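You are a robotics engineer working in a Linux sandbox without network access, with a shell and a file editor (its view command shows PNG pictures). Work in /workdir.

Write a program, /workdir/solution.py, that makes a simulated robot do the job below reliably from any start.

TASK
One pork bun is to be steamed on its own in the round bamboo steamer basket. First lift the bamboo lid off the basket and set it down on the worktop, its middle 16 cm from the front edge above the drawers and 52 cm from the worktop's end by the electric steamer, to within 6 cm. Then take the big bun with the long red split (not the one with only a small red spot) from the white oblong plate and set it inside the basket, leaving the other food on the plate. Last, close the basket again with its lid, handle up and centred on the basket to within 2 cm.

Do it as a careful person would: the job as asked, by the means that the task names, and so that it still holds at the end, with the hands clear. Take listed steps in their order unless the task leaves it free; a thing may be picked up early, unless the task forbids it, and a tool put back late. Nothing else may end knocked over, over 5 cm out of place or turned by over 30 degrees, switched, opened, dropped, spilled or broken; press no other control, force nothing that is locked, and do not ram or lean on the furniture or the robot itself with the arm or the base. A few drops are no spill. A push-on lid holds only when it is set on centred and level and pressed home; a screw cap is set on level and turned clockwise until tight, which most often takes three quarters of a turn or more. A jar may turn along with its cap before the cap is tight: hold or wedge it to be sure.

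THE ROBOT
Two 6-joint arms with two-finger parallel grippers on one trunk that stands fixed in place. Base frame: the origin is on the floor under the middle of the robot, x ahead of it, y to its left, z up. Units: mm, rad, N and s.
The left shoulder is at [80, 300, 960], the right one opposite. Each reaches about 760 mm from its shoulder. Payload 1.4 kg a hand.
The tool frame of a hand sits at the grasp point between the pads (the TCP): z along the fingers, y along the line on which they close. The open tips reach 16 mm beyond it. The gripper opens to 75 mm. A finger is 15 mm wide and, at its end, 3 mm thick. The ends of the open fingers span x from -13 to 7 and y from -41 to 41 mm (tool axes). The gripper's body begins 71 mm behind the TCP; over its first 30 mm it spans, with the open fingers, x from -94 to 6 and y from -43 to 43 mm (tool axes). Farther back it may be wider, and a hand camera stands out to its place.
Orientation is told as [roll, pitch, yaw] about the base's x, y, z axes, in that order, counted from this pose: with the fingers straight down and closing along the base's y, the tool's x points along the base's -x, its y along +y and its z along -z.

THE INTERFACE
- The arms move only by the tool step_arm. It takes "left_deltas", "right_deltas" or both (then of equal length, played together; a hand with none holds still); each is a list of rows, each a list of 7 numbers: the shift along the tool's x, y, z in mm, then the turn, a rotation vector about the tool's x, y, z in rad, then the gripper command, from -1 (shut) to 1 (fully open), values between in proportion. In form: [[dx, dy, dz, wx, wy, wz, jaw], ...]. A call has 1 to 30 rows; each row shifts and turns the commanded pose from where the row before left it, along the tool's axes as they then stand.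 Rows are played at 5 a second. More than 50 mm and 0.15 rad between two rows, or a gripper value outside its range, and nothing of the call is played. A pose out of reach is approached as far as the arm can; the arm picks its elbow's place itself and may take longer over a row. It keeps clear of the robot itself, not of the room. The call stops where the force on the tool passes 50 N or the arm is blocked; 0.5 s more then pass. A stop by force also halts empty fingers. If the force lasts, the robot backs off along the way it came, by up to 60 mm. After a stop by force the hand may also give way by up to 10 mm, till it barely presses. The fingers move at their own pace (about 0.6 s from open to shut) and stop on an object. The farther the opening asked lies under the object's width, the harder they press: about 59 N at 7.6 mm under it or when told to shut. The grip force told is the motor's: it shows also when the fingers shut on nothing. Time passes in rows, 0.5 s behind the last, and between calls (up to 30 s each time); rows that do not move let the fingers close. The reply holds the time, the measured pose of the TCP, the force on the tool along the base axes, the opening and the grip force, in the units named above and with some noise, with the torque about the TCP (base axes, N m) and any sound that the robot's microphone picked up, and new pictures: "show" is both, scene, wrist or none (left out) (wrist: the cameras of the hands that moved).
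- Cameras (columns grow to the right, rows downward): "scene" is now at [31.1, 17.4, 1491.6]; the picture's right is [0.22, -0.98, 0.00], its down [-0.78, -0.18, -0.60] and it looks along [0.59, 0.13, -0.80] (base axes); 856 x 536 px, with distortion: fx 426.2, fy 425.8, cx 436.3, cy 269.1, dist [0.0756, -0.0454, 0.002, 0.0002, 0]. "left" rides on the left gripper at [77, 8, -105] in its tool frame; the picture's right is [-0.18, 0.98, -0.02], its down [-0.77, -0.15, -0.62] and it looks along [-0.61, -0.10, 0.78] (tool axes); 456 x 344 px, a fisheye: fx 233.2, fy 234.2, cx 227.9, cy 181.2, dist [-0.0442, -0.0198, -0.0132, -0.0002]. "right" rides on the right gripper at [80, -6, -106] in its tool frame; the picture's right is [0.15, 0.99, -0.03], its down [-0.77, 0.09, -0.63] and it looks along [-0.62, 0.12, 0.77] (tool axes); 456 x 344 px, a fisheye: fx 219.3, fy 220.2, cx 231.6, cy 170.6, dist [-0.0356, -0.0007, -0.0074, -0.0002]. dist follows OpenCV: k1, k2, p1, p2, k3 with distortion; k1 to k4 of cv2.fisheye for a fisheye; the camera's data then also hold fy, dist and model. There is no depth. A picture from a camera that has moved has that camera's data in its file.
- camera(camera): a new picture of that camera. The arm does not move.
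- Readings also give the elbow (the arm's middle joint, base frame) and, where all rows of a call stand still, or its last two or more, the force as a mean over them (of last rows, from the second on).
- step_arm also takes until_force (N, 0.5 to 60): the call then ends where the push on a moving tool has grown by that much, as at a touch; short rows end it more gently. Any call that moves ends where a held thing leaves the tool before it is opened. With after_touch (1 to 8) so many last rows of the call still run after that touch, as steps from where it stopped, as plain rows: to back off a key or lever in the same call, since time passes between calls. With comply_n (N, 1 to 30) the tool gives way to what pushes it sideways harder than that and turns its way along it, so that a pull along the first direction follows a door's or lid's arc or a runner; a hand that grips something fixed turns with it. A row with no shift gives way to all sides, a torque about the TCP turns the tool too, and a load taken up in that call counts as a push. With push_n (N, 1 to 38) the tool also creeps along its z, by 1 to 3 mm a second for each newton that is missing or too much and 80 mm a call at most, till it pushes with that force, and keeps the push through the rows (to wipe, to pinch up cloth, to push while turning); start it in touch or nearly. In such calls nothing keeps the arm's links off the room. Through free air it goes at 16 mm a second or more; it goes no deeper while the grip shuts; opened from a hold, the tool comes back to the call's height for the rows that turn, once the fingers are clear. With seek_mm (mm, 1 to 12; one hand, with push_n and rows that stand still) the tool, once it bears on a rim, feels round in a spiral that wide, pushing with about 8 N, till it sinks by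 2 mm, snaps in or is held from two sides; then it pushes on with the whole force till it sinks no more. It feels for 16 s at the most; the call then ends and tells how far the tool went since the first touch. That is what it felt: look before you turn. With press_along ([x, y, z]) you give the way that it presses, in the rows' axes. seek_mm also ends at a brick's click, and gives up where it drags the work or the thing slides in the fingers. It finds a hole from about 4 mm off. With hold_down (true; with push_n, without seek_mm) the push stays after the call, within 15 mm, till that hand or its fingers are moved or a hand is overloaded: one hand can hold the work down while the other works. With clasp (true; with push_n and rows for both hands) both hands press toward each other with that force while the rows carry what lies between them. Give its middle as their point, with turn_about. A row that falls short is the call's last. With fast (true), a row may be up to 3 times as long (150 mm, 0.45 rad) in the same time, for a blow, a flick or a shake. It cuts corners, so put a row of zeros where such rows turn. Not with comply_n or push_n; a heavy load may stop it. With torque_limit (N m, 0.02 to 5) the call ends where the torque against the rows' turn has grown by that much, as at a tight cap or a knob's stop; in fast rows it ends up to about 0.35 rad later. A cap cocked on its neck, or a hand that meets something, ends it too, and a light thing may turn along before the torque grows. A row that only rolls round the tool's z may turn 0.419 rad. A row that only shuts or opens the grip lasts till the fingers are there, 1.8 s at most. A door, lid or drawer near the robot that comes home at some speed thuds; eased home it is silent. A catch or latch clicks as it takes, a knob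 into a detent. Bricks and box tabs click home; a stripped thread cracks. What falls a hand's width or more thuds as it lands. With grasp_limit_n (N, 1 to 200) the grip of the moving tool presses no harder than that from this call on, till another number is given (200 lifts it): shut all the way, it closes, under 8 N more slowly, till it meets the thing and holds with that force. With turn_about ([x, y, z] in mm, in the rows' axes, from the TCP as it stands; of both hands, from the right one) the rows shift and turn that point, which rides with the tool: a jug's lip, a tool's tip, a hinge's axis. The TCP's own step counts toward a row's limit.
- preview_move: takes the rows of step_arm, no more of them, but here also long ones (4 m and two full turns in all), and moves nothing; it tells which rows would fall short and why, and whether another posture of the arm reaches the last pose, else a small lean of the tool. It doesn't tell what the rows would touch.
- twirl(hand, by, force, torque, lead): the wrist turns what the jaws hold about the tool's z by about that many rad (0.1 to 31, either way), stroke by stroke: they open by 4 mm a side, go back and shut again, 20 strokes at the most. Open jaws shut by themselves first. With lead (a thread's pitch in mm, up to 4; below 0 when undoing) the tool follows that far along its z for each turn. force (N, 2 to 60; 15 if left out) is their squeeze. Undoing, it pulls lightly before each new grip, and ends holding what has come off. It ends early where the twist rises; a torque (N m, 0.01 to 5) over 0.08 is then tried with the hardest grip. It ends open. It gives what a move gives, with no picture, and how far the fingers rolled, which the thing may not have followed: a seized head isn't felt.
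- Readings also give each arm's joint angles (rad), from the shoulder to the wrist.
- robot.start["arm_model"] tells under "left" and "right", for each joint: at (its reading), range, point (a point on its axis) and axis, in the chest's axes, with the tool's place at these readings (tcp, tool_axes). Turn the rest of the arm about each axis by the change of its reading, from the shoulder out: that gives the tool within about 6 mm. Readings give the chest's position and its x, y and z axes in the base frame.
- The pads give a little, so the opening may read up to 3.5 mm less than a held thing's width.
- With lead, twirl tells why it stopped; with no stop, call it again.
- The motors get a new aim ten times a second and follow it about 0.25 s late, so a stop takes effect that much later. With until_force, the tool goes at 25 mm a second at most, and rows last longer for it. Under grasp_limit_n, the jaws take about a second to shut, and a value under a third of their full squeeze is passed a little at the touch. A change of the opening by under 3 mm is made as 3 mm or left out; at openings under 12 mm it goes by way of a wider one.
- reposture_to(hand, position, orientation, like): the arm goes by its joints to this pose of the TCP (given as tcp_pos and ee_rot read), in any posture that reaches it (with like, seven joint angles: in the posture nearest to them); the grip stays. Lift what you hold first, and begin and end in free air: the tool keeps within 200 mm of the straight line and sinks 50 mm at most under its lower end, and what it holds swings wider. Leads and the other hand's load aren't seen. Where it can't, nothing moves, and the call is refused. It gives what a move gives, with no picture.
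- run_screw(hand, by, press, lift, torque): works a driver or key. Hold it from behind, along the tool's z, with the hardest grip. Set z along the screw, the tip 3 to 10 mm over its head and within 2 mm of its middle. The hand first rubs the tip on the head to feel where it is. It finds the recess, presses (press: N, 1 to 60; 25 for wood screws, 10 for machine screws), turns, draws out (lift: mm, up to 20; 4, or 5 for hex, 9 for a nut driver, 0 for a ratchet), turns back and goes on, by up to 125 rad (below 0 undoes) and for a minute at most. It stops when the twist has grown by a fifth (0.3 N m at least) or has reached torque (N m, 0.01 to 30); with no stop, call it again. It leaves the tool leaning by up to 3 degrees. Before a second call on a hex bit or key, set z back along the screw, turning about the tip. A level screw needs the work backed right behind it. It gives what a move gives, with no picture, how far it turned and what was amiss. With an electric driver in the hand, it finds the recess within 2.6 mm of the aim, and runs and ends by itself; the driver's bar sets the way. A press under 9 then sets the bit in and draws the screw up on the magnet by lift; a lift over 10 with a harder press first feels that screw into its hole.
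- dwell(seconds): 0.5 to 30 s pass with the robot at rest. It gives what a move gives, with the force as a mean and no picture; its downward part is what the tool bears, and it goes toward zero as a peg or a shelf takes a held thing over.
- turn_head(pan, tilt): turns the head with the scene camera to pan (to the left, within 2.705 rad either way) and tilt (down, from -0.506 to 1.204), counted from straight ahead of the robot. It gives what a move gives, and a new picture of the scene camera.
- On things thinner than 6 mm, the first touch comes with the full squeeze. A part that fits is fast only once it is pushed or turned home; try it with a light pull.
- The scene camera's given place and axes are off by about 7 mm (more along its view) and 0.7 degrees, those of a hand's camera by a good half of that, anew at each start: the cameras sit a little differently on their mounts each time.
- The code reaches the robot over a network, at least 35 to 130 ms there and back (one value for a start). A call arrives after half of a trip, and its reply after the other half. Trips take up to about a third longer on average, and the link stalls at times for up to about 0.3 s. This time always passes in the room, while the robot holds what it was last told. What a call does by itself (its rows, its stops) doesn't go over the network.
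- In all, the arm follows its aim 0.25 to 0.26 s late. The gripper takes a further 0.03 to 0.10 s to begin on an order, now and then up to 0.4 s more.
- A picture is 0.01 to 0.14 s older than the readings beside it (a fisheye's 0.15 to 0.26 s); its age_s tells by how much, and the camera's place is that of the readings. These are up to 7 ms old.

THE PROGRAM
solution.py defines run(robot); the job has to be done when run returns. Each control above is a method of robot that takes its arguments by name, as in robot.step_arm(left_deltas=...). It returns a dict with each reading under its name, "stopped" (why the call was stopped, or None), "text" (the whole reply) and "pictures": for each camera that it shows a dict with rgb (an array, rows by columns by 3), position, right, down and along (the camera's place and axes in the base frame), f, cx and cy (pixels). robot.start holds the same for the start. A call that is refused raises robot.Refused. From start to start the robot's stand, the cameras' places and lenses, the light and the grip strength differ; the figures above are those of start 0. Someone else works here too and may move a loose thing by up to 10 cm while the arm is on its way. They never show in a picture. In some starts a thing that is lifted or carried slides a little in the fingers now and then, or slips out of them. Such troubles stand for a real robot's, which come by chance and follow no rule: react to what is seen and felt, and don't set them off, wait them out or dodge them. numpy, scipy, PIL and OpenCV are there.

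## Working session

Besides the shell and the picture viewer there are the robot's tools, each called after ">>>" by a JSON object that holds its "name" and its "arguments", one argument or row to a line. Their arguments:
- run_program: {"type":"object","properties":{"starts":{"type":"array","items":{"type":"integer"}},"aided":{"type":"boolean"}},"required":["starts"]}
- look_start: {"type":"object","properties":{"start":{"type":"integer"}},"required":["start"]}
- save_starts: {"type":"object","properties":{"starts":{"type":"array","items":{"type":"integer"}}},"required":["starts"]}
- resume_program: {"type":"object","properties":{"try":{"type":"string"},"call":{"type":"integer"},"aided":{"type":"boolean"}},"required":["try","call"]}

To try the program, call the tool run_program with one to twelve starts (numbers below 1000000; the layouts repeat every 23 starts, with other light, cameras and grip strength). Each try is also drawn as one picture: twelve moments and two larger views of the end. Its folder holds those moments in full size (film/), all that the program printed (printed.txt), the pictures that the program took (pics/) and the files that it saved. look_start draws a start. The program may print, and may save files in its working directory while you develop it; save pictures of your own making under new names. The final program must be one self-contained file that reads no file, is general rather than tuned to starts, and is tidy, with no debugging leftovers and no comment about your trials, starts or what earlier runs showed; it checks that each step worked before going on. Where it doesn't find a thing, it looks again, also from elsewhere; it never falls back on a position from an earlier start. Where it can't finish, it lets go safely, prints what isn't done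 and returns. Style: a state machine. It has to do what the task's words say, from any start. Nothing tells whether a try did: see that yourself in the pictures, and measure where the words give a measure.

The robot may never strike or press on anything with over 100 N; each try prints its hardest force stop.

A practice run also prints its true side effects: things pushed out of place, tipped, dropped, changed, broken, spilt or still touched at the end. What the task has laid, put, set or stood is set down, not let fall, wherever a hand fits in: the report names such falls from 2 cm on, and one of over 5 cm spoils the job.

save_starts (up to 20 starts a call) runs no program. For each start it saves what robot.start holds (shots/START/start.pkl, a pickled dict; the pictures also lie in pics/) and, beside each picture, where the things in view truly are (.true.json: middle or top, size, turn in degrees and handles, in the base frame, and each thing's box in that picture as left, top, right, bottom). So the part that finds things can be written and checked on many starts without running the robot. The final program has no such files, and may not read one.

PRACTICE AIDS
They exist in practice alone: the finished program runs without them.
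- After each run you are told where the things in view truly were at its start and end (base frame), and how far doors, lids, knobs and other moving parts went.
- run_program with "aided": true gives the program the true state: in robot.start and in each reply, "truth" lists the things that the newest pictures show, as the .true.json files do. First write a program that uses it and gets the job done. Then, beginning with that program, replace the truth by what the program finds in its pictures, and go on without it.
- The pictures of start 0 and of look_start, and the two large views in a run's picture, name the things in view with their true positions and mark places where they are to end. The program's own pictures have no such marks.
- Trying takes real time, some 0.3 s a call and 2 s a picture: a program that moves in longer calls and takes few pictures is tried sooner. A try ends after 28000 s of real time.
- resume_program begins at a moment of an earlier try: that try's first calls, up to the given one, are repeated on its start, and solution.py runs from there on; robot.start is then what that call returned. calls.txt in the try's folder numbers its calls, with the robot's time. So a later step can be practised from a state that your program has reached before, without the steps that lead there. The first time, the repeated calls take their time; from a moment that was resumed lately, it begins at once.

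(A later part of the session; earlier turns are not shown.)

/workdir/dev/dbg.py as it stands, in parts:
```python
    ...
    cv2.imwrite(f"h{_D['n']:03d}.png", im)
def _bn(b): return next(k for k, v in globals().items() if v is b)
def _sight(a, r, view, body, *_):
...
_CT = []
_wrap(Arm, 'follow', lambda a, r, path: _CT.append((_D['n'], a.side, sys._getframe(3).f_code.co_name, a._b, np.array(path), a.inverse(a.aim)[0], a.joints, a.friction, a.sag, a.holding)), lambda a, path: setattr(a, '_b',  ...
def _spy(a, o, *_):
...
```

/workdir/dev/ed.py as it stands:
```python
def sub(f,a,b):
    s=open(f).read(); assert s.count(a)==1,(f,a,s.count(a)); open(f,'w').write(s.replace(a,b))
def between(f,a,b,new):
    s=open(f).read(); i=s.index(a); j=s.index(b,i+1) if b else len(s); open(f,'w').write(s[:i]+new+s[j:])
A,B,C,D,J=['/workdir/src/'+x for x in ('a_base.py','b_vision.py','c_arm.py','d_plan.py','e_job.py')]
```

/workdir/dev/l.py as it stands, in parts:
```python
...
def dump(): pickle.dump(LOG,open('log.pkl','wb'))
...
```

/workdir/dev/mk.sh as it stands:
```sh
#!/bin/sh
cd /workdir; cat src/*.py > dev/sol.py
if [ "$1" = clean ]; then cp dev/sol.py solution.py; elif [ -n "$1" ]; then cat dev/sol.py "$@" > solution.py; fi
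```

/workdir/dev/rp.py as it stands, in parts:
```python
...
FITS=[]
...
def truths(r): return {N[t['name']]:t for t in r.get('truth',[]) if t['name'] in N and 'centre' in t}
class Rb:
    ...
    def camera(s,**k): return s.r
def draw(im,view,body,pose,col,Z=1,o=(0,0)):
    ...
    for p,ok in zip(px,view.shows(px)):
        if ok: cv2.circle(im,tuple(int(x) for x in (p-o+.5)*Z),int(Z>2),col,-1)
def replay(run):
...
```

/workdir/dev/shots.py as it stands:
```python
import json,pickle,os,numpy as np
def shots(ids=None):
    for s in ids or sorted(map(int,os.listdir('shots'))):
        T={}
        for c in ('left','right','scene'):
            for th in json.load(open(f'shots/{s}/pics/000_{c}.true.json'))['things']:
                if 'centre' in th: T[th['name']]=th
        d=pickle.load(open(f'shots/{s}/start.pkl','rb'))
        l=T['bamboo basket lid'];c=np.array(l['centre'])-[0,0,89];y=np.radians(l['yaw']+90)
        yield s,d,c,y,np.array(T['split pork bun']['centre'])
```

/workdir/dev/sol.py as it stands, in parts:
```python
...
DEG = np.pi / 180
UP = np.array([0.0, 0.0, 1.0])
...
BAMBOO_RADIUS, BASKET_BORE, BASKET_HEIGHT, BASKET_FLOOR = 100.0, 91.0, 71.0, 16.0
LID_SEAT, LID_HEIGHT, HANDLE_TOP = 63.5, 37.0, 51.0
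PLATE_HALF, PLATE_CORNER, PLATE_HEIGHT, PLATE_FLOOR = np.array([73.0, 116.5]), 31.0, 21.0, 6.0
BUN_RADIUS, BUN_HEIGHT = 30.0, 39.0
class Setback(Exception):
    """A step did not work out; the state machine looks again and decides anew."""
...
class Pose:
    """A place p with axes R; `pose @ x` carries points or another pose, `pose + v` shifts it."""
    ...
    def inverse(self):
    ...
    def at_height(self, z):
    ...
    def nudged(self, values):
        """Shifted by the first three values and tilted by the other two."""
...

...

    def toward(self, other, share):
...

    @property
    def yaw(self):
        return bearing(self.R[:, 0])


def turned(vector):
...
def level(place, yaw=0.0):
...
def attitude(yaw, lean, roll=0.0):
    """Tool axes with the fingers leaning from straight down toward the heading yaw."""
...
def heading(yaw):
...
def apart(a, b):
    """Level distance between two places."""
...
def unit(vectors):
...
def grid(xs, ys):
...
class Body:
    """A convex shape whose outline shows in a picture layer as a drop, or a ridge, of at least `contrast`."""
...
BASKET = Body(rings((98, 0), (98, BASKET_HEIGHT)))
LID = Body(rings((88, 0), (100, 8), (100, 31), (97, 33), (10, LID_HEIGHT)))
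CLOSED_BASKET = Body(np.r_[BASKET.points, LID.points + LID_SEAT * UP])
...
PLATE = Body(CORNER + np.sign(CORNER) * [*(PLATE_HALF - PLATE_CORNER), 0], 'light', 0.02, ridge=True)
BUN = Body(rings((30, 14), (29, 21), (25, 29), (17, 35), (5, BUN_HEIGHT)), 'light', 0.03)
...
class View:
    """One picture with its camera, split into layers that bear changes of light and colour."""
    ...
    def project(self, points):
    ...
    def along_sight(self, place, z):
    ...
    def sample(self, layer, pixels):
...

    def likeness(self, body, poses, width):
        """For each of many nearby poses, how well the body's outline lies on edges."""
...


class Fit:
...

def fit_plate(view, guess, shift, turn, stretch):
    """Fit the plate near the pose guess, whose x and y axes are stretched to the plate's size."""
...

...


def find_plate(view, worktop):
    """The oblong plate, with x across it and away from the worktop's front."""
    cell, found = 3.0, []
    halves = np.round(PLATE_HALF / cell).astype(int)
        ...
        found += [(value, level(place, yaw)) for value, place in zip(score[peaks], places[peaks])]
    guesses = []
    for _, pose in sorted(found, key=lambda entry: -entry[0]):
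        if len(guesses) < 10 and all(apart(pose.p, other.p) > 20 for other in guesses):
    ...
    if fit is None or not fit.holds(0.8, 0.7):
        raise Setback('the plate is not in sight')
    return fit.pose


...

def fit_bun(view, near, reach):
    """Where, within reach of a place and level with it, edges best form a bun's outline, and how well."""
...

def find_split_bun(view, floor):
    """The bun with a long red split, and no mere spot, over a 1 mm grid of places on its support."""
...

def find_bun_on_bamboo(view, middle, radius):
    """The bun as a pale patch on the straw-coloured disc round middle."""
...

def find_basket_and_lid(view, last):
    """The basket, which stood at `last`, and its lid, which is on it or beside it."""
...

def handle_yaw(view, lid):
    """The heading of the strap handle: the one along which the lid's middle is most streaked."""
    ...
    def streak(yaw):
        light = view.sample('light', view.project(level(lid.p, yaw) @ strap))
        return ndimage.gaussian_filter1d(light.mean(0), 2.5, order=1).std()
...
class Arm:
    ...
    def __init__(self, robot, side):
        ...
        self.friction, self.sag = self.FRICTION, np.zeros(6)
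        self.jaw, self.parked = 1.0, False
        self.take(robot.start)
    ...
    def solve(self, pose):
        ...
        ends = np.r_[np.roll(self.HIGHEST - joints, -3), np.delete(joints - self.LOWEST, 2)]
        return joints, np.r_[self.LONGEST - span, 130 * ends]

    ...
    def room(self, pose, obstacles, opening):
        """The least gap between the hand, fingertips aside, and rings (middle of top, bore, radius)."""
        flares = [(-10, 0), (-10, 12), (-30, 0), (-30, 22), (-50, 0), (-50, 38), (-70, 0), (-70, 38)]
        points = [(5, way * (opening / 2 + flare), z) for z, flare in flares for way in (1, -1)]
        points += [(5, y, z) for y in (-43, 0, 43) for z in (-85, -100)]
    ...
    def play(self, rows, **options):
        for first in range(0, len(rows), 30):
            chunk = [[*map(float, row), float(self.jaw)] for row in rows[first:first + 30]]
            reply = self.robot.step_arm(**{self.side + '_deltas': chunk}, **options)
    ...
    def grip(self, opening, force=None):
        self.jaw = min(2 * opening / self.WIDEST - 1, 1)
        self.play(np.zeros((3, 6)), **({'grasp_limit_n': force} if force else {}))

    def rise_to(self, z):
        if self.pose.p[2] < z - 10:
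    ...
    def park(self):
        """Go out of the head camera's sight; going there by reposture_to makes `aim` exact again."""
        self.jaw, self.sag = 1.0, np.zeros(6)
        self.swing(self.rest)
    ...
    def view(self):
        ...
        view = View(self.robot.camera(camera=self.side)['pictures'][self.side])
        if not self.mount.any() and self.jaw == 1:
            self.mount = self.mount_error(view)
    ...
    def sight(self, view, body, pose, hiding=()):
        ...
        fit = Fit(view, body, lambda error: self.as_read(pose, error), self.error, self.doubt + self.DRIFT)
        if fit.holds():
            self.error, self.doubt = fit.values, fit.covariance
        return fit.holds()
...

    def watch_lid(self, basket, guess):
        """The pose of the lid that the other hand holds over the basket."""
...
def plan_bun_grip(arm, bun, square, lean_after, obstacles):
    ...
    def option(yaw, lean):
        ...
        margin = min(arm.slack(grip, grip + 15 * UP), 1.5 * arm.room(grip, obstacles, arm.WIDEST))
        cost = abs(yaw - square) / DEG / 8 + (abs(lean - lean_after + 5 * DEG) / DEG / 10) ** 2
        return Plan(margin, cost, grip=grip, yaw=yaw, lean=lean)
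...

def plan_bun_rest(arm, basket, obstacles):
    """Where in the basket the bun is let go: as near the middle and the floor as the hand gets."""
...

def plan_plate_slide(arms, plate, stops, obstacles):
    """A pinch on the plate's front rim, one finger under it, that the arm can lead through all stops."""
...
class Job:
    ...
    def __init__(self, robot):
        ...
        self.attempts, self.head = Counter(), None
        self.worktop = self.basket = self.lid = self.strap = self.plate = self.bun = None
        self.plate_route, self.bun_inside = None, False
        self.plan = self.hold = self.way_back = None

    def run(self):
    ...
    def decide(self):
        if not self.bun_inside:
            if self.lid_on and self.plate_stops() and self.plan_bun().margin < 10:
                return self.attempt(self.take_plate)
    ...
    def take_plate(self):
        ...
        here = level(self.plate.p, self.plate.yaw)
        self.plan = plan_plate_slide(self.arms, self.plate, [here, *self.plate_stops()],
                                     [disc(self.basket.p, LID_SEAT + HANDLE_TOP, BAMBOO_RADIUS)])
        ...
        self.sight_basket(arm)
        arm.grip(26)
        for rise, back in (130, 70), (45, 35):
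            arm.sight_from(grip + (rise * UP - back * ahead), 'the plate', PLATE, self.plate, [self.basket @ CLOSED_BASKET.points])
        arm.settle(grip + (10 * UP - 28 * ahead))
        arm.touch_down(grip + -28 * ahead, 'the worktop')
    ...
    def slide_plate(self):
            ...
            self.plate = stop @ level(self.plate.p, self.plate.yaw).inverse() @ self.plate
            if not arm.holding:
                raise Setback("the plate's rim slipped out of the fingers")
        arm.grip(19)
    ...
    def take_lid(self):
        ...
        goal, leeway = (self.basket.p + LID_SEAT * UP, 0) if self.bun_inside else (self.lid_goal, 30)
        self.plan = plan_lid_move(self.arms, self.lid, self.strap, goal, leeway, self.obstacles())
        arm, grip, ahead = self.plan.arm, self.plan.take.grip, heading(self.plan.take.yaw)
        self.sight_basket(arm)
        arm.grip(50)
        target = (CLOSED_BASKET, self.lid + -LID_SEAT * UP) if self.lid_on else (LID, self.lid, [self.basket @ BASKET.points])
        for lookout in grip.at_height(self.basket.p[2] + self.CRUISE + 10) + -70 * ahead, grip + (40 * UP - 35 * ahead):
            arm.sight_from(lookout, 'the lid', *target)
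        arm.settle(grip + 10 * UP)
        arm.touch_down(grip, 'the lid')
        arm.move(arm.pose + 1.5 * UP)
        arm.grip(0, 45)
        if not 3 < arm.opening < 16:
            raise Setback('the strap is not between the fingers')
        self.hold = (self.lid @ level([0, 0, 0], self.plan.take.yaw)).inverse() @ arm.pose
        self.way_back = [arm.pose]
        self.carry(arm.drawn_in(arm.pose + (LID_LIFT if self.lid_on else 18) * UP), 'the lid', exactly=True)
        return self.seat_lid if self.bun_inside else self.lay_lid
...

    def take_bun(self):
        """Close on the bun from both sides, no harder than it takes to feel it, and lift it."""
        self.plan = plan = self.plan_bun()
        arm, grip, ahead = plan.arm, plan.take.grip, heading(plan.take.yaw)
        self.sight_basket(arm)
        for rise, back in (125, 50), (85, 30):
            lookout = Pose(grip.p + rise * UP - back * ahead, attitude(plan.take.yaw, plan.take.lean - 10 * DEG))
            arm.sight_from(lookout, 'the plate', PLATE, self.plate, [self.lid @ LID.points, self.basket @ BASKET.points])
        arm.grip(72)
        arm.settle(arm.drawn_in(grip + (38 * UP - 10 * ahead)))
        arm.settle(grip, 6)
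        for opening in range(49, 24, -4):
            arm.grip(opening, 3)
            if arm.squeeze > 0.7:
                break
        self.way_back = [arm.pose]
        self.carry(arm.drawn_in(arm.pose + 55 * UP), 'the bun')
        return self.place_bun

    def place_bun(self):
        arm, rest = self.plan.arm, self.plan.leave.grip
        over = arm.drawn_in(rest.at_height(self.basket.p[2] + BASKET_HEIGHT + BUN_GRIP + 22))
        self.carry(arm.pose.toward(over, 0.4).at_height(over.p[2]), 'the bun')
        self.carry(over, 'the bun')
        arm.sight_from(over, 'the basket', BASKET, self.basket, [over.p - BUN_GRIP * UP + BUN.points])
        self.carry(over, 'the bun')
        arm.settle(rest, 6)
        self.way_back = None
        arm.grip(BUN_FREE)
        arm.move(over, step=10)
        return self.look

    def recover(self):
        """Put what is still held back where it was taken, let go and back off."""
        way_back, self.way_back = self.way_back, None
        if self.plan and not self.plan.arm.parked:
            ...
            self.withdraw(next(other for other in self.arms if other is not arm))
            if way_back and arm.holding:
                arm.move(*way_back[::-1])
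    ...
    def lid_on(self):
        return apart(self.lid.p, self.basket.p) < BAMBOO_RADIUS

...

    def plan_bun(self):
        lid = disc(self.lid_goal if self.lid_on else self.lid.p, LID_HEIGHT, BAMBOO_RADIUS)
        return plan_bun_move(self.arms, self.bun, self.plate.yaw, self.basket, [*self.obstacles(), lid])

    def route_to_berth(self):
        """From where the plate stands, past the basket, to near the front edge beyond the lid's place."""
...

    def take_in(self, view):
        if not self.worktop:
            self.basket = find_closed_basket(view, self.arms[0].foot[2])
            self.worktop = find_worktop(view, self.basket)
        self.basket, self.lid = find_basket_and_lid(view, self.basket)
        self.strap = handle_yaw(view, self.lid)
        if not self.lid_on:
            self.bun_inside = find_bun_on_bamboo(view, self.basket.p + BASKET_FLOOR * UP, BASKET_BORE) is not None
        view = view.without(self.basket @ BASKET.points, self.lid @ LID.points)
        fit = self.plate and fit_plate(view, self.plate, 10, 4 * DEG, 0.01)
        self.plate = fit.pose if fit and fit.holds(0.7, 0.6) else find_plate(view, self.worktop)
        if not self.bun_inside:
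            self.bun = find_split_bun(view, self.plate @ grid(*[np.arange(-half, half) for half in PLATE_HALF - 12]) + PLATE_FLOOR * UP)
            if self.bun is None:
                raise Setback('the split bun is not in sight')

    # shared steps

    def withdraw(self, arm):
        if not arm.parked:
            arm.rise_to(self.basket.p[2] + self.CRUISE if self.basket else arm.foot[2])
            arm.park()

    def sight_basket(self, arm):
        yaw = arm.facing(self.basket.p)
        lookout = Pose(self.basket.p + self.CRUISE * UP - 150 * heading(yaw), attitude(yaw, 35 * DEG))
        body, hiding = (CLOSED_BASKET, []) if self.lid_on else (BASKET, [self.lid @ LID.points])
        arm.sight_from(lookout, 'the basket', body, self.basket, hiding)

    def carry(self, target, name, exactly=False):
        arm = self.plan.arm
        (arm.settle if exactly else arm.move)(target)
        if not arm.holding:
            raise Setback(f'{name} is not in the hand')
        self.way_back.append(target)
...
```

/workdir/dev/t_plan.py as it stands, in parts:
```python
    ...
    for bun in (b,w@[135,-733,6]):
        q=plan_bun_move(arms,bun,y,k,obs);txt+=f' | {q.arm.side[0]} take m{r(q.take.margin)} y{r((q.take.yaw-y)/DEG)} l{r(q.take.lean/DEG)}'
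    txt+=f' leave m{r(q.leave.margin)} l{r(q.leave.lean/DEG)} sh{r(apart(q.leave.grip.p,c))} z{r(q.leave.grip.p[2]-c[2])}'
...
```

```bash
cd /workdir && cat > dev/heads.py <<'E'
import sys,glob;sys.path.insert(0,'dev')
from rp import *
from shots import *
def start_heads(ids=None):
    for s,d,c,y,b in shots(ids):
        v=View(d['pictures']['scene']);k=find_closed_basket(v,960);w=level(k.p,y)@Pose([-165,250,0])
        yield dict(tag=str(s),view=v,pic=d['pictures']['scene'],K=k,D=k+LID_SEAT*UP,W=w,P=w@[374,-439,0],B=b+k.p-c)
def run_heads(runs):
    for run in runs:
        off=None;T={}
        for n,r in V.load(run)[1:]:
            if 'scene' not in r['pictures']: T.update(truths(r));continue
            if 'left_tcp_pos' in r or f'[{n} ' in ''.join(l for l in open(f'runs/{run}/out.txt') if 'spy' in l): continue
            t=truths(r);T.update(t);v=View(r['pictures']['scene'])
            if off is None:
                k=find_closed_basket(v,960);off=k.p-T['K']['centre']+[0,0,35.5];w=level(k.p,(T['K']['yaw']+90)*DEG)@Pose([-165,250,0])
            g=lambda k,z:Pose(np.array(T[k]['centre'])+off-z*UP)
            yield dict(tag=f'{run}:{n}',view=v,pic=r['pictures']['scene'],K=g('K',35.5),D=g('D',25.5),W=w,P=g('P',11).p if 'P' in t else w@[374,-439,0],B=g('B',0).p,T=dict(T))
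E
cat > tmp/pl.py <<'E'
import sys;sys.path.insert(0,'dev')
from heads import *
import itertools
H=start_heads() if sys.argv[1]=='s' else run_heads([os.path.basename(p) for p in sorted(glob.glob('runs/02[23]_*'))])
R=[]
for h in H:
    v=h['view'].without(h['K']@BASKET.points,h['D']@LID.points)
    try: find_plate(v,h['W'])
    except Setback: pass
    top=np.median(v.sample('light',v.project(h['W']@grid(np.arange(20,280,20.),-np.arange(20,900,20.)))))
    fs=sorted(FITS[-10:],key=lambda f:-f.score);FITS.clear();got=False
    for f in fs:
        d=apart(f.pose.p,h['P'])
        if d<25 and got: continue
        got|=d<25
        pl=f.pose@grid(*[np.arange(-x,x) for x in PLATE_HALF-12])+PLATE_FLOOR*UP
        l=v.sample('light',v.project(pl))
        mk=[fit_bun(v,m-34*UP,22)[1] for m,ln,st in red_marks(v,pl+34*UP)] if f.match>.4 else []
        R.append((h['tag'],d,f.match,f.score,np.percentile(l,15)-top,max(mk,default=0),f.seen))
    if not got: print('none',h['tag'])
pickle.dump(R,open(f'tmp/pl_{sys.argv[1]}.pkl','wb'))
E
export OMP_NUM_THREADS=1; (python3 tmp/pl.py s & python3 tmp/pl.py r; wait); cat > tmp/pl2.py <<'E'
import pickle,numpy as np
R=pickle.load(open('tmp/pl_s.pkl','rb'))+pickle.load(open('tmp/pl_r.pkl','rb'))
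A=np.array([r[1:] for r in R]);np.set_printoptions(precision=2,suppress=True)
for nm,m in('true',A[:,0]<25),('near',(A[:,0]>=25)&(A[:,0]<150)&(A[:,1]>.5)),('far',(A[:,0]>=150)&(A[:,1]>.5)):
    print(nm,m.sum());print(np.percentile(A[m][:,1:],[0,3,50,97,100],axis=0).T)
for r in R:
    if r[1]<25 and (r[2]<.8 or r[5]<.5): print(r[0],np.array(r[1:]),'best other',np.array(max([q[1:] for q in R if q[0]==r[0] and q[1]>=25],key=lambda q:q[2])))
E
python3 tmp/pl2.py
```

```text
none 023_start3:48
true 118
[[  0.52   0.67   0.98   1.     1.  ]
 [ 57.72  72.88 109.3  116.39 116.93]
 [ -0.66  -0.59  -0.37  -0.24  -0.19]
 [  0.     0.55   0.89   1.13   1.15]
 [  0.86   0.88   1.     1.     1.  ]]
near 156
[[ 0.51  0.51  0.58  0.67  0.82]
 [53.04 55.31 63.91 72.45 75.37]
 [-0.72 -0.56 -0.35 -0.18 -0.11]
 [ 0.    0.2   0.84  1.05  1.11]
 [ 0.79  0.99  1.    1.    1.  ]]
far 573
[[ 0.51  0.51  0.61  0.77  0.81]
 [ 7.26 18.26 57.32 77.79 83.91]
 [-1.41 -1.18 -0.68 -0.1   0.08]
 [ 0.    0.    0.    0.76  1.09]
 [ 0.12  0.31  1.    1.    1.  ]]
023_start11:209 [  1.74   1.   112.74  -0.31   0.49   1.  ] best other [304.85   0.77  75.37  -0.75   0.86   1.  ]
023_start11:241 [  8.44   1.   114.49  -0.32   0.     1.  ] best other [547.18   0.8   76.97  -0.77   0.9    1.  ]
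023_start18:44 [12.71  0.75 84.9  -0.42  0.96  1.  ] best other [57.56  0.62 68.57 -0.37  0.96  1.  ]
023_start18:85 [12.64  0.75 85.4  -0.34  0.97  1.  ] best other [63.91  0.62 67.16 -0.26  0.97  1.  ]
023_start18:105 [12.76  0.75 85.33 -0.33  1.05  1.  ] best other [63.86  0.62 65.68 -0.23  1.05  1.  ]
023_start18:140 [12.7   0.75 85.24 -0.28  0.65  1.  ] best other [693.36   0.64  68.78  -0.68   0.     1.  ]
023_start18:196 [12.84  0.75 85.4  -0.36  0.65  1.  ] best other [64.07  0.62 64.87 -0.26  0.65  1.  ]
023_start18:227 [  9.43   1.   116.73  -0.42   0.47   1.  ] best other [63.53  0.62 70.84 -0.42  0.47  1.  ]
023_start3:42 [17.08  0.59 60.37 -0.65  0.98  1.  ] best other [785.8    0.71  74.01  -0.9    0.     1.  ]
023_start3:44 [ 5.6   0.54 60.16 -0.66  0.95  1.  ] best other [69.18  0.68 71.76 -0.52  0.95  1.  ]
023_start3:46 [ 3.81  0.53 60.08 -0.63  0.96  1.  ] best other [69.1   0.64 69.49 -0.47  0.96  1.  ]
023_start3:50 [ 2.94  0.52 57.72 -0.6   1.    1.  ] best other [66.77  0.62 68.52 -0.47  0.99  1.  ]
```

```bash
cd /workdir && cat > tmp/mkh.py <<'E'
import sys;sys.path.insert(0,'dev')
from heads import *
H=list(start_heads(list(range(0,24))+list(range(100,140,2))))+list(run_heads([os.path.basename(p) for p in sorted(glob.glob('runs/02[23]_*'))+glob.glob('runs/017_start2')+glob.glob('runs/018_start2')]))
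for h in H: del h['view']
pickle.dump(H,open('tmp/H.pkl','wb'));print(len(H))
E
python3 tmp/mkh.py; cat > tmp/pl3.py <<'E'
import sys;sys.path.insert(0,'dev')
from heads import *
H=pickle.load(open('tmp/H.pkl','rb'))
H=[h for i,h in enumerate(H) if i%2==0 or 'start3:' in h['tag']]
def variant(sm,st,pen):
    def drop(self, body, pixels, normals, width):
        inner, outer = (pixels + way * (width + 1.2 * body.ridge) * normals for way in (-1, 1))
        within, on, beyond = (ndimage.uniform_filter1d(self.sample(body.layer, p),sm,-1,mode='wrap') for p in (inner,pixels,outer))
        fall = np.maximum(on - (within + beyond) / 2 - np.abs(within-beyond) * pen, st*np.tanh((beyond-on)/.1))
        return fall / body.contrast * (self.shows(inner) & self.shows(outer))
    View.drop=drop
for a in sys.argv[1:]:
    variant(*eval(a));R=[]
    for h in H:
        v=View(h['pic']).without(h['K']@BASKET.points,h['D']@LID.points)
        try: find_plate(v,h['W'])
        except Setback: pass
        fit_plate(v,level([*h['P'][:2],h['W'].p[2]],h['W'].yaw),8,3*DEG,.03)
        fs=sorted(FITS[-11:],key=lambda f:-f.score);FITS.clear()
        t=[f for f in fs if apart(f.pose.p,h['P'])<25][0];n=[f for f in fs if 150>apart(f.pose.p,h['P'])>=25][:1];o=[f for f in fs if apart(f.pose.p,h['P'])>=150][:1]
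        R.append((t.match*100,t.score-(n[0].score if n else 0),t.score-(o[0].score if o else 0),apart(t.pose.p,h['P']) if ':' in h['tag'] else np.nan,*np.linalg.norm(t.pose.R,axis=0)[:2]*100))
    R=np.array(R);print(a,re.sub(r'\s+',' ',str(np.nanpercentile(R,[0,10,50,100],axis=0).T.round())))
E
export OMP_NUM_THREADS=1; (python3 tmp/pl3.py 1,0,.2 5,0,.2 5,.04,.2 & python3 tmp/pl3.py 7,.04,.2 5,.04,.35 9,.04,.3; wait)
```

```text
102
1,0,.2 [[ 52. 75. 96. 100.] [ -9. 17. 46. 109.] [-13. 10. 33. 63.] [ 1. 2. 5. 17.] [ 96. 97. 98. 103.] [ 92. 97. 100. 104.]]
5,0,.2 [[ 52. 73. 97. 100.] [-15. 15. 44. 112.] [-16. 10. 27. 63.] [ 1. 2. 5. 17.] [ 96. 97. 99. 103.] [ 92. 97. 100. 104.]]
5,.04,.2 [[ 69. 82. 97. 100.] [ -3. 21. 42. 112.] [-10. 15. 29. 60.] [ 1. 2. 4. 16.] [ 95. 97. 99. 103.] [ 96. 97. 100. 104.]]
7,.04,.2 [[ 67. 82. 98. 100.] [-14. 16. 41. 113.] [-20. 10. 28. 55.] [ 1. 2. 4. 16.] [ 95. 97. 99. 103.] [ 96. 97. 100. 104.]]
5,.04,.35 [[ 67. 77. 94. 100.] [ -3. 18. 44. 111.] [ -9. 13. 34. 60.] [ 0. 1. 5. 16.] [ 94. 96. 97. 101.] [ 96. 96. 99. 104.]]
9,.04,.3 [[ 68. 78. 97. 100.] [-17. 13. 44. 113.] [-23. 7. 29. 57.] [ 1. 1. 5. 15.] [ 92. 96. 98. 102.] [ 96. 97. 100. 104.]]
```

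```bash
cd /workdir && cat > tmp/pl4.py <<'E'
import sys;sys.path.insert(0,'dev')
a=sys.argv[1];sys.argv=sys.argv[:1]
exec(open('tmp/pl3.py').read())
H=pickle.load(open('tmp/H.pkl','rb'))
variant(*eval(a));R=[];seen=set()
for h in H:
    v=View(h['pic']).without(h['K']@BASKET.points,h['D']@LID.points)
    f=fit_plate(v,level([*h['P'][:2],h['W'].p[2]],h['W'].yaw),8,3*DEG,.03);R.append((f.score,h,f,v))
ims=[]
for s,h,f,v in sorted(R,key=lambda r:r[0]):
    t=h['tag'].split(':')[0]
    if t in seen: continue
    seen.add(t);o=(v.project(f.pose.p)-[70,42]).astype(int)
    im=V.zoom(V.bgr(h['pic'])[o[1]:o[1]+76,o[0]:o[0]+140],3);draw(im,v,PLATE,f.pose,(255,0,0),3,o) ;ims.append(V.label(im,f"{h['tag']} {s:.0f}"))
cv2.imwrite('tmp/a.png',V.grid(ims[:6],3))
E
sed -i 's/int(Z>2),col/int(Z>3),col/' dev/rp.py; python3 tmp/pl4.py 5,.04,.2 && echo ok
```

```text
ok
```

View /workdir/tmp/a.png

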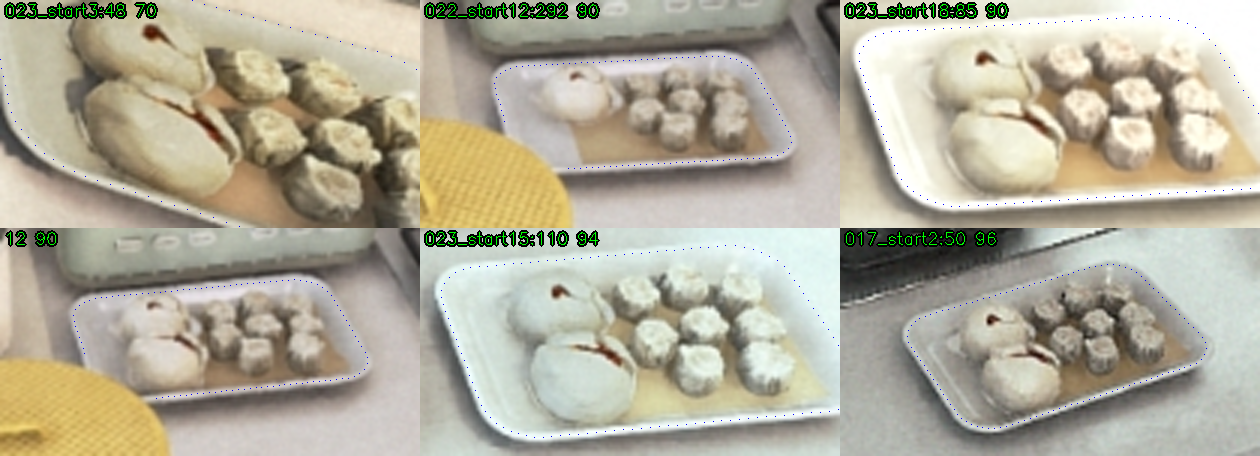

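```bash
cd /workdir && python3 - <<'E'
import sys;sys.path.insert(0,'dev')
from ed import *
# --- plate edges
between(B,'    def drop(self','    def likeness','''    def drop(self, body, pixels, normals, width):
        """How clearly the layer shows a body's edge across an outline, in units of its contrast."""
        inner, outer = (pixels + way * (width + 1.2 * body.ridge) * normals for way in (-1, 1))
        within, beyond = self.sample(body.layer, inner), self.sample(body.layer, outer)
        fall = within - beyond
        if body.ridge:
            within, on, beyond = ndimage.uniform_filter1d([within, self.sample(body.layer, pixels), beyond], 5, mode='wrap')
            gleam, shade = on - (within + beyond) / 2 - np.abs(within - beyond) / 5, np.tanh((beyond - on) / 0.1)
            fall = np.maximum(gleam, 2 * body.contrast * shade)
        return fall / body.contrast * (self.shows(inner) & self.shows(outer))

''')
between(B,'def fit_plate','    cell, found','''def fit_plate(view, guess):
    """Fit the plate near the pose guess; its pose's x and y axes are stretched to its size."""
    return Fit(view, PLATE, lambda v: level(guess.p + [*v[:2], 0], guess.yaw + v[2]) @ Pose(0 * UP, np.diag([*v[3:], 1])),
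               [0, 0, 0, 1, 1], spread(8, 8, 3 * DEG, 0.025, 0.025))


def find_plate(view, worktop, last):
    """The oblong plate, near its last pose if it has one, with x across it and toward the wall."""
''')
between(B,'    guesses = []\n','        raise Setback(\'the plate is not','''    guesses = [last] if last else []
    for _, pose in sorted(found, key=lambda entry: -entry[0]):
        if all(apart(pose.p, other.p) > 20 for other in guesses) and not (last and apart(pose.p, last.p) > 150):
            guesses.append(pose)
        if len(guesses) == 10:
            break
    fit = best_of(fit_plate(view, guess) for guess in guesses)
    if fit is None or not fit.holds(0.65, 0.6):
''')
# --- arm
sub(C,'130 * ends]','100 * ends]')
sub(C,"        flares = [(-10, 0), (-10, 12), (-30, 0), (-30, 22), (-50, 0), (-50, 38), (-70, 0), (-70, 38)]\n",
"        flares = [(z, share * np.interp(z, [-50, -30, -10], [38, 22, 12])) for z in range(-70, -9, 4) for share in (0, 1)]\n")
sub(C,"self.jaw, self.parked = 1.0, False","self.asked, self.parked = self.WIDEST, False")
sub(C,"float(self.jaw)]","float(2 * self.asked / self.WIDEST - 1)]")
sub(C,"self.jaw = min(2 * opening / self.WIDEST - 1, 1)","self.asked = min(opening, self.WIDEST)")
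sub(C,"self.jaw, self.sag = 1.0, np.zeros(6)","self.asked, self.sag = self.WIDEST, np.zeros(6)")
sub(C,"self.jaw == 1","self.asked == self.WIDEST")
between(C,'    @property\n    def holding','    @property\n    def lead','')
sub(C,"    def rise_to(",'''    def holds(self):
        """Whether a thing is between the fingers; on something soft they close till they feel it."""
        while self.squeeze < 0.6 and self.asked > 24:
            self.grip(self.asked - 3.5)
        return self.squeeze >= 0.6 and self.opening > 2

    def rise_to(''')
# --- job
sub(J,"""            if not arm.holding:
                raise Setback("the plate's rim slipped""","""            if not arm.holds():
                raise Setback("the plate's rim slipped""")
sub(J,"way_back and arm.holding","way_back and arm.holds()")
sub(J,"        if not arm.holding:\n","        if not arm.holds():\n")
between(J,"        for opening in range(49, 24, -4):","        self.way_back = [arm.pose]\n        self.carry(arm.drawn_in(arm.pose + 55","""        arm.grip(48, 3)
        if not arm.holds():
            raise Setback('the bun is not between the fingers')
""")
between(J,"        self.plan = plan_plate_slide(","        arm.grip(26)","""        basket = disc(self.basket.p, LID_SEAT + HANDLE_TOP, BAMBOO_RADIUS)
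        self.prepare(lambda arms: plan_plate_slide(arms, self.plate, [here, *self.plate_stops()], [basket]))
        arm, grip, ahead = self.plan.arm, self.plan.grip, heading(here.yaw)
""")
between(J,"        self.plan = plan_lid_move(","        arm.grip(50)","""        self.prepare(lambda arms: plan_lid_move(arms, self.lid, self.strap, goal, leeway, self.obstacles()))
        arm, grip, ahead = self.plan.arm, self.plan.take.grip, heading(self.plan.take.yaw)
""")
between(J,"        self.plan = plan = self.plan_bun()","        for rise, back in (125","""        self.prepare(self.plan_bun)
        arm, take = self.plan.arm, self.plan.take
        grip, ahead = take.grip, heading(take.yaw)
""")
sub(J,"attitude(plan.take.yaw, plan.take.lean - 10","attitude(take.yaw, take.lean - 10")
sub(J,"self.plan_bun().margin","self.plan_bun(self.arms).margin")
sub(J,"def plan_bun(self):","def plan_bun(self, arms):")
sub(J,"plan_bun_move(self.arms, ","plan_bun_move(arms, ")
between(J,"    def sight_basket(self","    def carry(",'''    def prepare(self, planner):
        """Choose an arm, let it take its bearings from the basket, and plan with what that taught."""
        self.plan = planner(self.arms)
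        arm = self.plan.arm
        yaw = arm.facing(self.basket.p)
        lookout = Pose(self.basket.p + self.CRUISE * UP - 150 * heading(yaw), attitude(yaw, 35 * DEG))
        body, hiding = (CLOSED_BASKET, []) if self.lid_on else (BASKET, [self.lid @ LID.points])
        arm.sight_from(lookout, 'the basket', body, self.basket, hiding)
        self.plan = planner([arm])

''')
between(J,"        fit = self.plate and fit_plate(","        if not self.bun_inside:\n            self.bun = find","        self.plate = find_plate(view, self.worktop, self.plate)\n")
sub(J,"        self.way_back = None\n        arm.grip(BUN_FREE)","        arm.move(arm.pose + 1.5 * UP)\n        self.way_back = None\n        arm.grip(BUN_FREE)")
sub('dev/dbg.py','a.holding)','a.squeeze > .3)')
E
dev/mk.sh; OMP_NUM_THREADS=1 python3 dev/t_plan.py 0 2 3 6 11 12 14 15 16 18
```

```text
0 lid l m16/15 lean58 askew9 sh0 | r take m-40 y11 l54 | r take m45 y-1 l42 leave m7 l48 sh0 z38 | plate r m14 al-15 l50 t0 2.7
2 lid l m24/15 lean64 askew9 sh0 | l take m-71 y-26 l54 | r take m37 y-3 l48 leave m4 l54 sh0 z41 | plate r m18 al-15 l53 t0 2.8
3 lid l m22/14 lean52 askew0 sh0 | r take m4 y-1 l54 | r take m48 y0 l30 leave m14 l36 sh0 z38 | plate r m22 al-30 l50 t0 2.8
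6 lid l m15/12 lean64 askew12 sh0 | l take m-82 y-25 l54 | r take m15 y-1 l51 leave m0 l62 sh4 z47 | plate r m16 al-30 l65 t0 2.8
11 lid l m14/32 lean56 askew21 sh0 | l take m-32 y-18 l54 | r take m21 y0 l51 leave m-3 l58 sh24 z38 | plate r m14 al-15 l50 t5 2.7
12 lid r m16/21 lean64 askew-33 sh0 | r take m-81 y7 l54 | r take m21 y0 l45 leave m8 l46 sh0 z38 | plate r m14 al-15 l59 t0 2.7
14 lid r m17/31 lean54 askew-6 sh0 | r take m9 y3 l51 | r take m48 y2 l30 leave m14 l36 sh0 z38 | plate r m26 al-30 l50 t0 2.8
15 lid l m16/19 lean50 askew9 sh0 | l take m-13 y-30 l54 | r take m21 y-3 l51 leave m5 l60 sh0 z50 | plate r m16 al-30 l50 t0 2.7
16 lid l m23/28 lean50 askew3 sh0 | l take m11 y-4 l54 | r take m48 y-2 l30 leave m14 l36 sh0 z38 | plate r m16 al-30 l50 t0 2.8
18 lid l m15/18 lean50 askew9 sh0 | l take m-17 y-30 l54 | r take m20 y3 l51 leave m5 l60 sh0 z50 | plate r m13 al-30 l50 t0 2.7
```

```bash
cd /workdir && python3 - <<'E'
import sys;sys.path.insert(0,'dev')
from ed import *
between(B,'def fit_bun(','def find_split_bun','''def roundness(view, places):
    """For a grid of places, how well edges form the outline of a bun that lies there."""
    outline = BUN.outline(view.camera.p - places.mean((0, 1)), 60)
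    pixels, normals = view.trace(places[:, :, None] + outline)
    across, along = (view.drop(BUN, pixels, way, 1.1) for way in (normals, normals[..., ::-1] * [1, -1]))
    return ((across ** 2 - along ** 2) / (across ** 2 + along ** 2 + 1) + 0.5 * np.tanh(across / 1.5)).mean(2)


def fit_bun(view, near, reach):
    """Where, within reach of a place and level with it, a bun's outline fits best, and how well."""
    offsets = grid(*[np.arange(-reach, reach + 1.0)] * 2)
    score = ndimage.gaussian_filter(roundness(view, near + offsets), 1.5) - (np.linalg.norm(offsets, axis=2) > reach)
    return near + offsets.reshape(-1, 3)[score.argmax()], score.max()


''')
between(B,'def find_bun_on_bamboo','def find_basket_and_lid','''def find_bun_on_bamboo(view, middle):
    """The bun as a pale patch on the straw-coloured disc round middle."""
    offsets = grid(*[np.arange(-BASKET_BORE, BASKET_BORE, 2.0)] * 2)
    pixels = view.project(middle + offsets + BUN_HEIGHT * 0.6 * UP)
    straw = ndimage.gaussian_filter(view.sample('straw', pixels), 2)
    within = view.shows(pixels) & (np.linalg.norm(offsets, axis=2) < BASKET_BORE)
    pale = within & (straw < 0.7 * np.median(straw))
    found = patches(ndimage.binary_opening(pale, iterations=6), middle + offsets, 250)
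    return fit_bun(view, found[0].mean(0), 10)[0] if found else None


def find_fallen_bun(view, earlier, worktop):
    """The bun, whichever way up, as an outline on the worktop or plate that an earlier view lacks."""
    places = worktop @ grid(np.arange(0, 470, 2.5), -np.arange(0, 950, 2.5))
    now, then = (ndimage.gaussian_filter(roundness(each, places), 0.6) for each in (view, earlier))
    gain = now - ndimage.maximum_filter(then, 7) / 2
    return places.reshape(-1, 3)[gain.argmax()] if gain.max() > 0.4 else None


''')
E
dev/mk.sh; cat > tmp/fb.py <<'E'
import sys,time;sys.path.insert(0,'dev')
from heads import *
H=list(run_heads(['019_start16']));m=lambda h:h['view'].without(h['K']@BASKET.points,h['D']@LID.points)
e=H[2];places=e['W']@grid(np.arange(0,470,2.5),-np.arange(0,950,2.5));t=time.time()
then=ndimage.gaussian_filter(roundness(m(e),places),.6);print(time.time()-t);ims=[]
for h in H[3:]:
    now=ndimage.gaussian_filter(roundness(m(h),places),.6);tm=ndimage.maximum_filter(then,7);near=np.linalg.norm((places-h['B'])[...,:2],axis=2)<18
    print(h['tag'],*['%.2f/%.2f'%(g[near].max(),g[~near].max()) for g in (now,now-tm/2,now-tm)],places[near][now[near].argmax()]-h['B'])
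    o=(h['view'].project(h['B'])-40).astype(int);ims.append(V.zoom(V.bgr(h['pic'])[o[1]:o[1]+80,o[0]:o[0]+80],3))
cv2.imwrite('tmp/a.png',np.hstack(ims))
E
OMP_NUM_THREADS=1 python3 tmp/fb.py
```

```text
1.5868971347808838
019_start16:118 0.98/0.70 0.98/0.50 0.98/0.37 [  2.3  -1.3 -18.5]
019_start16:120 1.00/0.76 1.00/0.57 1.00/0.42 [  4.8  -1.4 -18.5]
019_start16:122 0.96/0.74 0.96/0.55 0.96/0.39 [ -0.2  -1.3 -18.5]
019_start16:124 1.01/0.79 1.01/0.57 1.01/0.54 [  9.8  -1.5 -18.5]
019_start16:126 0.90/0.73 0.90/0.53 0.90/0.41 [ -2.7  -3.8 -18.5]
```

```bash
cd /workdir && python3 - <<'E'
import sys;sys.path.insert(0,'dev')
from ed import *
sub(B,"""    gain = now - ndimage.maximum_filter(then, 7) / 2
    return places.reshape(-1, 3)[gain.argmax()] if gain.max() > 0.4 else None""","""    gain = (now - 0.7 * ndimage.maximum_filter(then, 7)) * (now > 0.65)
    return places.reshape(-1, 3)[gain.argmax()] if gain.max() > 0.5 else None""")
between(B,'def find_basket_and_lid','def handle_yaw','''def resting_lid(basket, place):
    """The lid with its middle over a place: seated, on the basket's rim, leaning on it or beside it."""
    off = np.array([*place[:2], basket.p[2]]) - basket.p
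    stages = [5, 10, 92, 110, 150, 190, 198]
    rise = np.interp(np.linalg.norm(off), stages, [LID_SEAT, BASKET_HEIGHT - 3, BASKET_HEIGHT, 56, 41, 32, 0])
    tilt = np.interp(np.linalg.norm(off), stages, [0, 0, 0, 38, 28, 22, 0]) * DEG
    return Pose(basket.p + off + rise * UP, turned(tilt * np.cross(UP, unit(off))))


def fit_pair(view, basket):
    """Fits of the basket, near its given pose, and of the lid on or against it, each without the other."""
    lids = [resting_lid(basket, basket.p + off * heading(way)) for off in range(0, 211, 10) for way in np.arange(0, 6.28, 10 / (off + 1))]
    lid = lids[view.without(basket @ BASKET.points).likeness(LID, lids, 3).argmax()]
    for _ in range(3):
        lid_fit = Fit(view.without(basket @ BASKET.points), LID, lambda v: resting_lid(basket, v).nudged([0, 0, *v[2:]]),
                      [*lid.p[:2], 0, 0, 0], spread(8, 8, 1, DEG, DEG), 200)
        basket_fit = fit_level(view.without(lid_fit.pose @ LID.points), BASKET, basket, 8, tries=200)
        basket, lid = basket_fit.pose, lid_fit.pose
    return basket_fit, lid_fit


def find_basket_and_lid(view, last):
    """The basket, which stood at `last`, and its lid, which is on it, against it or beside it."""
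    z = last.p[2]
    spots = [Pose(middle).at_height(z) for middle in bamboo_patches(view, z + 35) if apart(middle, last.p) < 600]
    baskets, lids = ([fit_level(view, body, spot, 25) for spot in spots] for body in (BASKET, LID))
    pairs = [(basket, lid) for basket, lid in product(baskets, lids) if apart(basket.pose.p, lid.pose.p) > 1.95 * BAMBOO_RADIUS]
    pairs += [fit_pair(view, start) for start in [last, *(fit_level(view, CLOSED_BASKET, spot, 25).pose for spot in spots)]]
    basket, lid = max(pairs, key=lambda pair: sum(fit.seen * (2 * fit.match - 1) for fit in pair))
    if not (basket.holds(0.6, 0.15) and lid.holds()):
        raise Setback('the basket and its lid are not both in sight')
    return basket.pose, lid.pose


''')
sub(B,"level(lid.p, yaw) @ strap","lid @ level(0 * UP, yaw) @ strap")
E
dev/mk.sh; cat > tmp/bl.py <<'E'
import sys,time;sys.path.insert(0,'dev')
from heads import *
H=pickle.load(open('tmp/H.pkl','rb'))[int(sys.argv[1])::2];R=[];rng=np.random.default_rng(1);t=time.time()
for i,h in enumerate(H):
    v=View(h['pic']);last=h['K']+(87*heading(rng.uniform(0,7)) if i%2 else 0*UP)
    try:k,d=find_basket_and_lid(v,last)
    except Setback as e: print(h['tag'],e);continue
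    r=np.r_[(k.p-h['K'].p)[:2],d.p-k.p-h['D'].p+h['K'].p,np.arccos(d.R[2,2])/DEG];R.append(r)
    if abs(r[:2]).max()>6 or abs(r[2:5]).max()>4.5 or r[5]>2:print(h['tag'],r,apart(h['K'].p,h['D'].p)>50)
print(np.mean(R,0),np.std(R,0),(time.time()-t)/len(H))
E
export OMP_NUM_THREADS=1; python3 tmp/bl.py 0 & python3 tmp/bl.py 1; wait
```

```text
[-0.2  0.   0.7 -0.  -0.1  0.2] [0.5 0.6 1.1 0.7 0.8 0.1] 0.9051978868596694
[-0.2  0.   0.4 -0.1 -0.1  0.2] [0.5 0.6 1.2 0.8 0.7 0.1] 0.9086935940910789
```

```bash
cd /workdir && python3 - <<'E'
import sys;sys.path.insert(0,'dev')
from ed import *
between(D,'def plan_bun_rest','def plan_plate_slide','''def plan_bun_rest(arm, floor, obstacles):
    """Where the bun is let go: as near a place on the floor it is to lie on as the hand gets."""
    yaw = arm.facing(floor)

    def option(lean, short, high):
        grip = Pose(floor + (BUN_GRIP + high) * UP - short * heading(yaw), attitude(yaw, lean))
        margin = min(arm.slack(grip, grip + 10 * UP) + 3, arm.room(grip, obstacles, BUN_FREE) - 1)
        return Plan(margin, abs(lean / DEG - 40) / 6 + short / 6 + high, grip=grip, yaw=yaw, lean=lean)

    return best_plan(option(*choice) for choice in product(degrees(30, 62, 2), range(0, 41, 4), range(2, 12, 3)))


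def plan_bun_move(arms, relief, bun, square, basket, lid, obstacles):
    """The bun's way into the basket or, if only a relieving arm reaches that, onto the lying lid."""
    inside = {arm: plan_bun_rest(arm, basket.p + BASKET_FLOOR * UP, obstacles) for arm in {*arms, *relief}}

    def option(arm, last):
        halt = lid + (LID_HEIGHT - 2) * UP - 62 * heading(last.facing(lid))
        leave = inside[arm] if arm is last else plan_bun_rest(arm, halt, obstacles)
        take = plan_bun_grip(arm, bun, square, leave.lean, obstacles)
        margin = min(take.margin, leave.margin + 6, inside[last].margin + 6)
        return Plan(margin, take.cost + inside[last].cost / 4 + 12 * (arm is not last), arm=arm, take=take, leave=leave)

    return best_plan(option(arm, last) for arm in arms for last in {arm, *relief})


''')
between(J,'    def take_bun','    def recover','''    def take_bun(self):
        """Close on the bun from both sides, no harder than it takes to feel it, and lift it."""
        self.prepare(self.plan_bun)
        arm, take = self.plan.arm, self.plan.take
        grip, ahead = take.grip, heading(take.yaw)
        for rise, back in (125, 50), (85, 30):
            arm.swing(Pose(grip.p + rise * UP - back * ahead, attitude(take.yaw, take.lean - 10 * DEG)))
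            self.sight(arm, self.bun)
        arm.grip(72)
        arm.settle(arm.drawn_in(grip + (38 * UP - 10 * ahead)))
        self.sight(arm, self.bun)
        arm.settle(grip, 6)
        arm.grip(48, 3)
        if not arm.holds():
            raise Setback('the bun is not between the fingers')
        self.way_back = [arm.pose]
        self.carry(arm.drawn_in(arm.pose + 55 * UP), 'the bun')
        return self.place_bun

    def place_bun(self):
        """Carry the bun over its place, see that this is still there, and set it down."""
        arm, rest = self.plan.arm, self.plan.leave.grip
        over = arm.drawn_in(rest.at_height(self.basket.p[2] + BASKET_HEIGHT + BUN_GRIP + 22))
        self.carry(arm.pose.toward(over, 0.4).at_height(over.p[2]), 'the bun')
        self.carry(over, 'the bun')
        self.sight(arm, rest.p, held=over.p - BUN_GRIP * UP + BUN.points)
        self.carry(over, 'the bun')
        arm.settle(rest, 6)
        arm.move(arm.pose + 1.5 * UP)
        self.way_back = None
        arm.grip(BUN_FREE)
        arm.move(over, step=10)
        return self.look

''')
between(J,"    def plan_bun(self","    def route_to_berth",'''    def plan_bun(self, arms):
        lid = self.lid_goal if self.lid_on else self.lid.p
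        obstacles = [*self.obstacles(), disc(lid, LID_HEIGHT, BAMBOO_RADIUS), disc(lid, HANDLE_TOP, 20)]
        relief = self.arms if apart(self.bun, lid) > BAMBOO_RADIUS else []
        square = self.plate.yaw if self.on_plate(self.bun) else None
        return plan_bun_move(arms, relief, self.bun, square, self.basket, lid, obstacles)

    def on_plate(self, place):
        return (np.abs(self.plate.inverse() @ place)[:2] < PLATE_HALF).all()

''')
sub(D,"cost = abs(yaw - square) / DEG / 8","cost = abs(yaw - (arm.facing(bun) if square is None else square)) / DEG / 8")
between(J,"    def take_in(self","    # shared steps",'''    def take_in(self, view):
        """Find all things in a view of the head camera; `first_view` is one with the bun on the plate."""
        if not self.earlier:
            self.basket, self.plate = find_closed_basket(view, self.arms[0].foot[2]), None
            self.worktop = find_worktop(view, self.basket)
        self.basket, self.lid = find_basket_and_lid(view, self.basket)
        self.strap = handle_yaw(view, self.lid)
        if not self.lid_on:
            self.bun_inside = find_bun_on_bamboo(view, self.basket.p + BASKET_FLOOR * UP) is not None
        around = view.without(self.basket @ BASKET.points, self.lid @ LID.points)
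        self.plate = find_plate(around, self.worktop, self.plate)
        if not self.bun_inside:
            self.bun = self.find_bun(view, around)

    def find_bun(self, view, around):
        """The bun on the plate by its split, else on the lid, else wherever it has newly come to lie."""
        floor = self.plate @ grid(*[np.arange(-half, half) for half in PLATE_HALF - 12]) + PLATE_FLOOR * UP
        bun = find_split_bun(around, floor)
        if bun is not None:
            self.earlier = around
            return bun
        if self.earlier:
            bun = find_bun_on_bamboo(view, self.lid.p + (LID_HEIGHT - 2) * UP)
            if bun is not None:
                return bun
            bun = find_fallen_bun(around, self.earlier, self.worktop)
            if bun is not None:
                return view.along_sight(bun, bun[2] + PLATE_FLOOR * self.on_plate(bun))
            bun, score = fit_bun(around, self.bun, 20)
            if score > 0.65:
                return bun
        raise Setback('the split bun is not in sight')

''')
sub(J,"self.plate = self.bun = None","self.plate = self.bun = self.earlier = None")
sub(J,"return apart(self.lid.p, self.basket.p) < BAMBOO_RADIUS","return apart(self.lid.p, self.basket.p) < 1.95 * BAMBOO_RADIUS")
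between(J,"        yaw = arm.facing(self.basket.p)\n","    def carry(",'''        yaw = arm.facing(self.basket.p)
        arm.swing(Pose(self.basket.p + self.CRUISE * UP - 150 * heading(yaw), attitude(yaw, 35 * DEG)))
        self.sight(arm, self.basket.p)
        self.plan = planner([arm])

    def sight(self, arm, place, held=None):
        """Correct the arm by the thing nearest to a place, which has to be where the head saw it."""
        things = {'basket': (BASKET, self.basket), 'lid': (LID, self.lid), 'plate': (PLATE, self.plate)}
        if self.lid_on:
            del things['basket']
            things['lid'] = Body(np.r_[LID.points, self.lid.inverse() @ self.basket @ BASKET.points]), self.lid
        name = min(things, key=lambda each: apart(things[each][1].p, place))
        body, pose = things.pop(name)
        hiding = [at @ other.points for other, at in things.values() if other is not PLATE and apart(at.p, arm.foot) < apart(pose.p, arm.foot)]
        if not self.bun_inside:
            hiding.append(self.bun + BUN.points if held is None else held)
        if not arm.sight(arm.view(), body, pose, hiding):
            raise Setback(f'the {name} is not seen where it was')

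''')
between(J,"        target = (CLOSED_BASKET","        arm.settle(grip + 10 * UP)",'''        for lookout in grip.at_height(self.basket.p[2] + self.CRUISE + 10) + -70 * ahead, grip + (40 * UP - 35 * ahead):
            arm.swing(lookout)
            self.sight(arm, self.lid.p)
''')
between(J,"            arm.sight_from(grip + (rise","        arm.settle(grip + (10 * UP - 28",'''            arm.swing(grip + (rise * UP - back * ahead))
            self.sight(arm, self.plate.p)
''')
between(C,"        if fit.holds():\n            self.error","    def watch_lid",'''        there = fit.holds(0.5)
        self.error, self.doubt = (fit.values, fit.covariance) if there else (self.error, self.UNKNOWN)
        return there

''')
sub('dev/dbg.py',"if v is b)","if v is b) if b in globals().values() else 'BOTH'")
sub('dev/dbg.py',"if b in globals().values() else","if any(v is b for v in globals().values()) else")
E
dev/mk.sh dev/dbg.py; dev/mk.sh; python3 -m pyflakes dev/sol.py 2>&1 | head
```

```text
python3.13: No module named pyflakes
```

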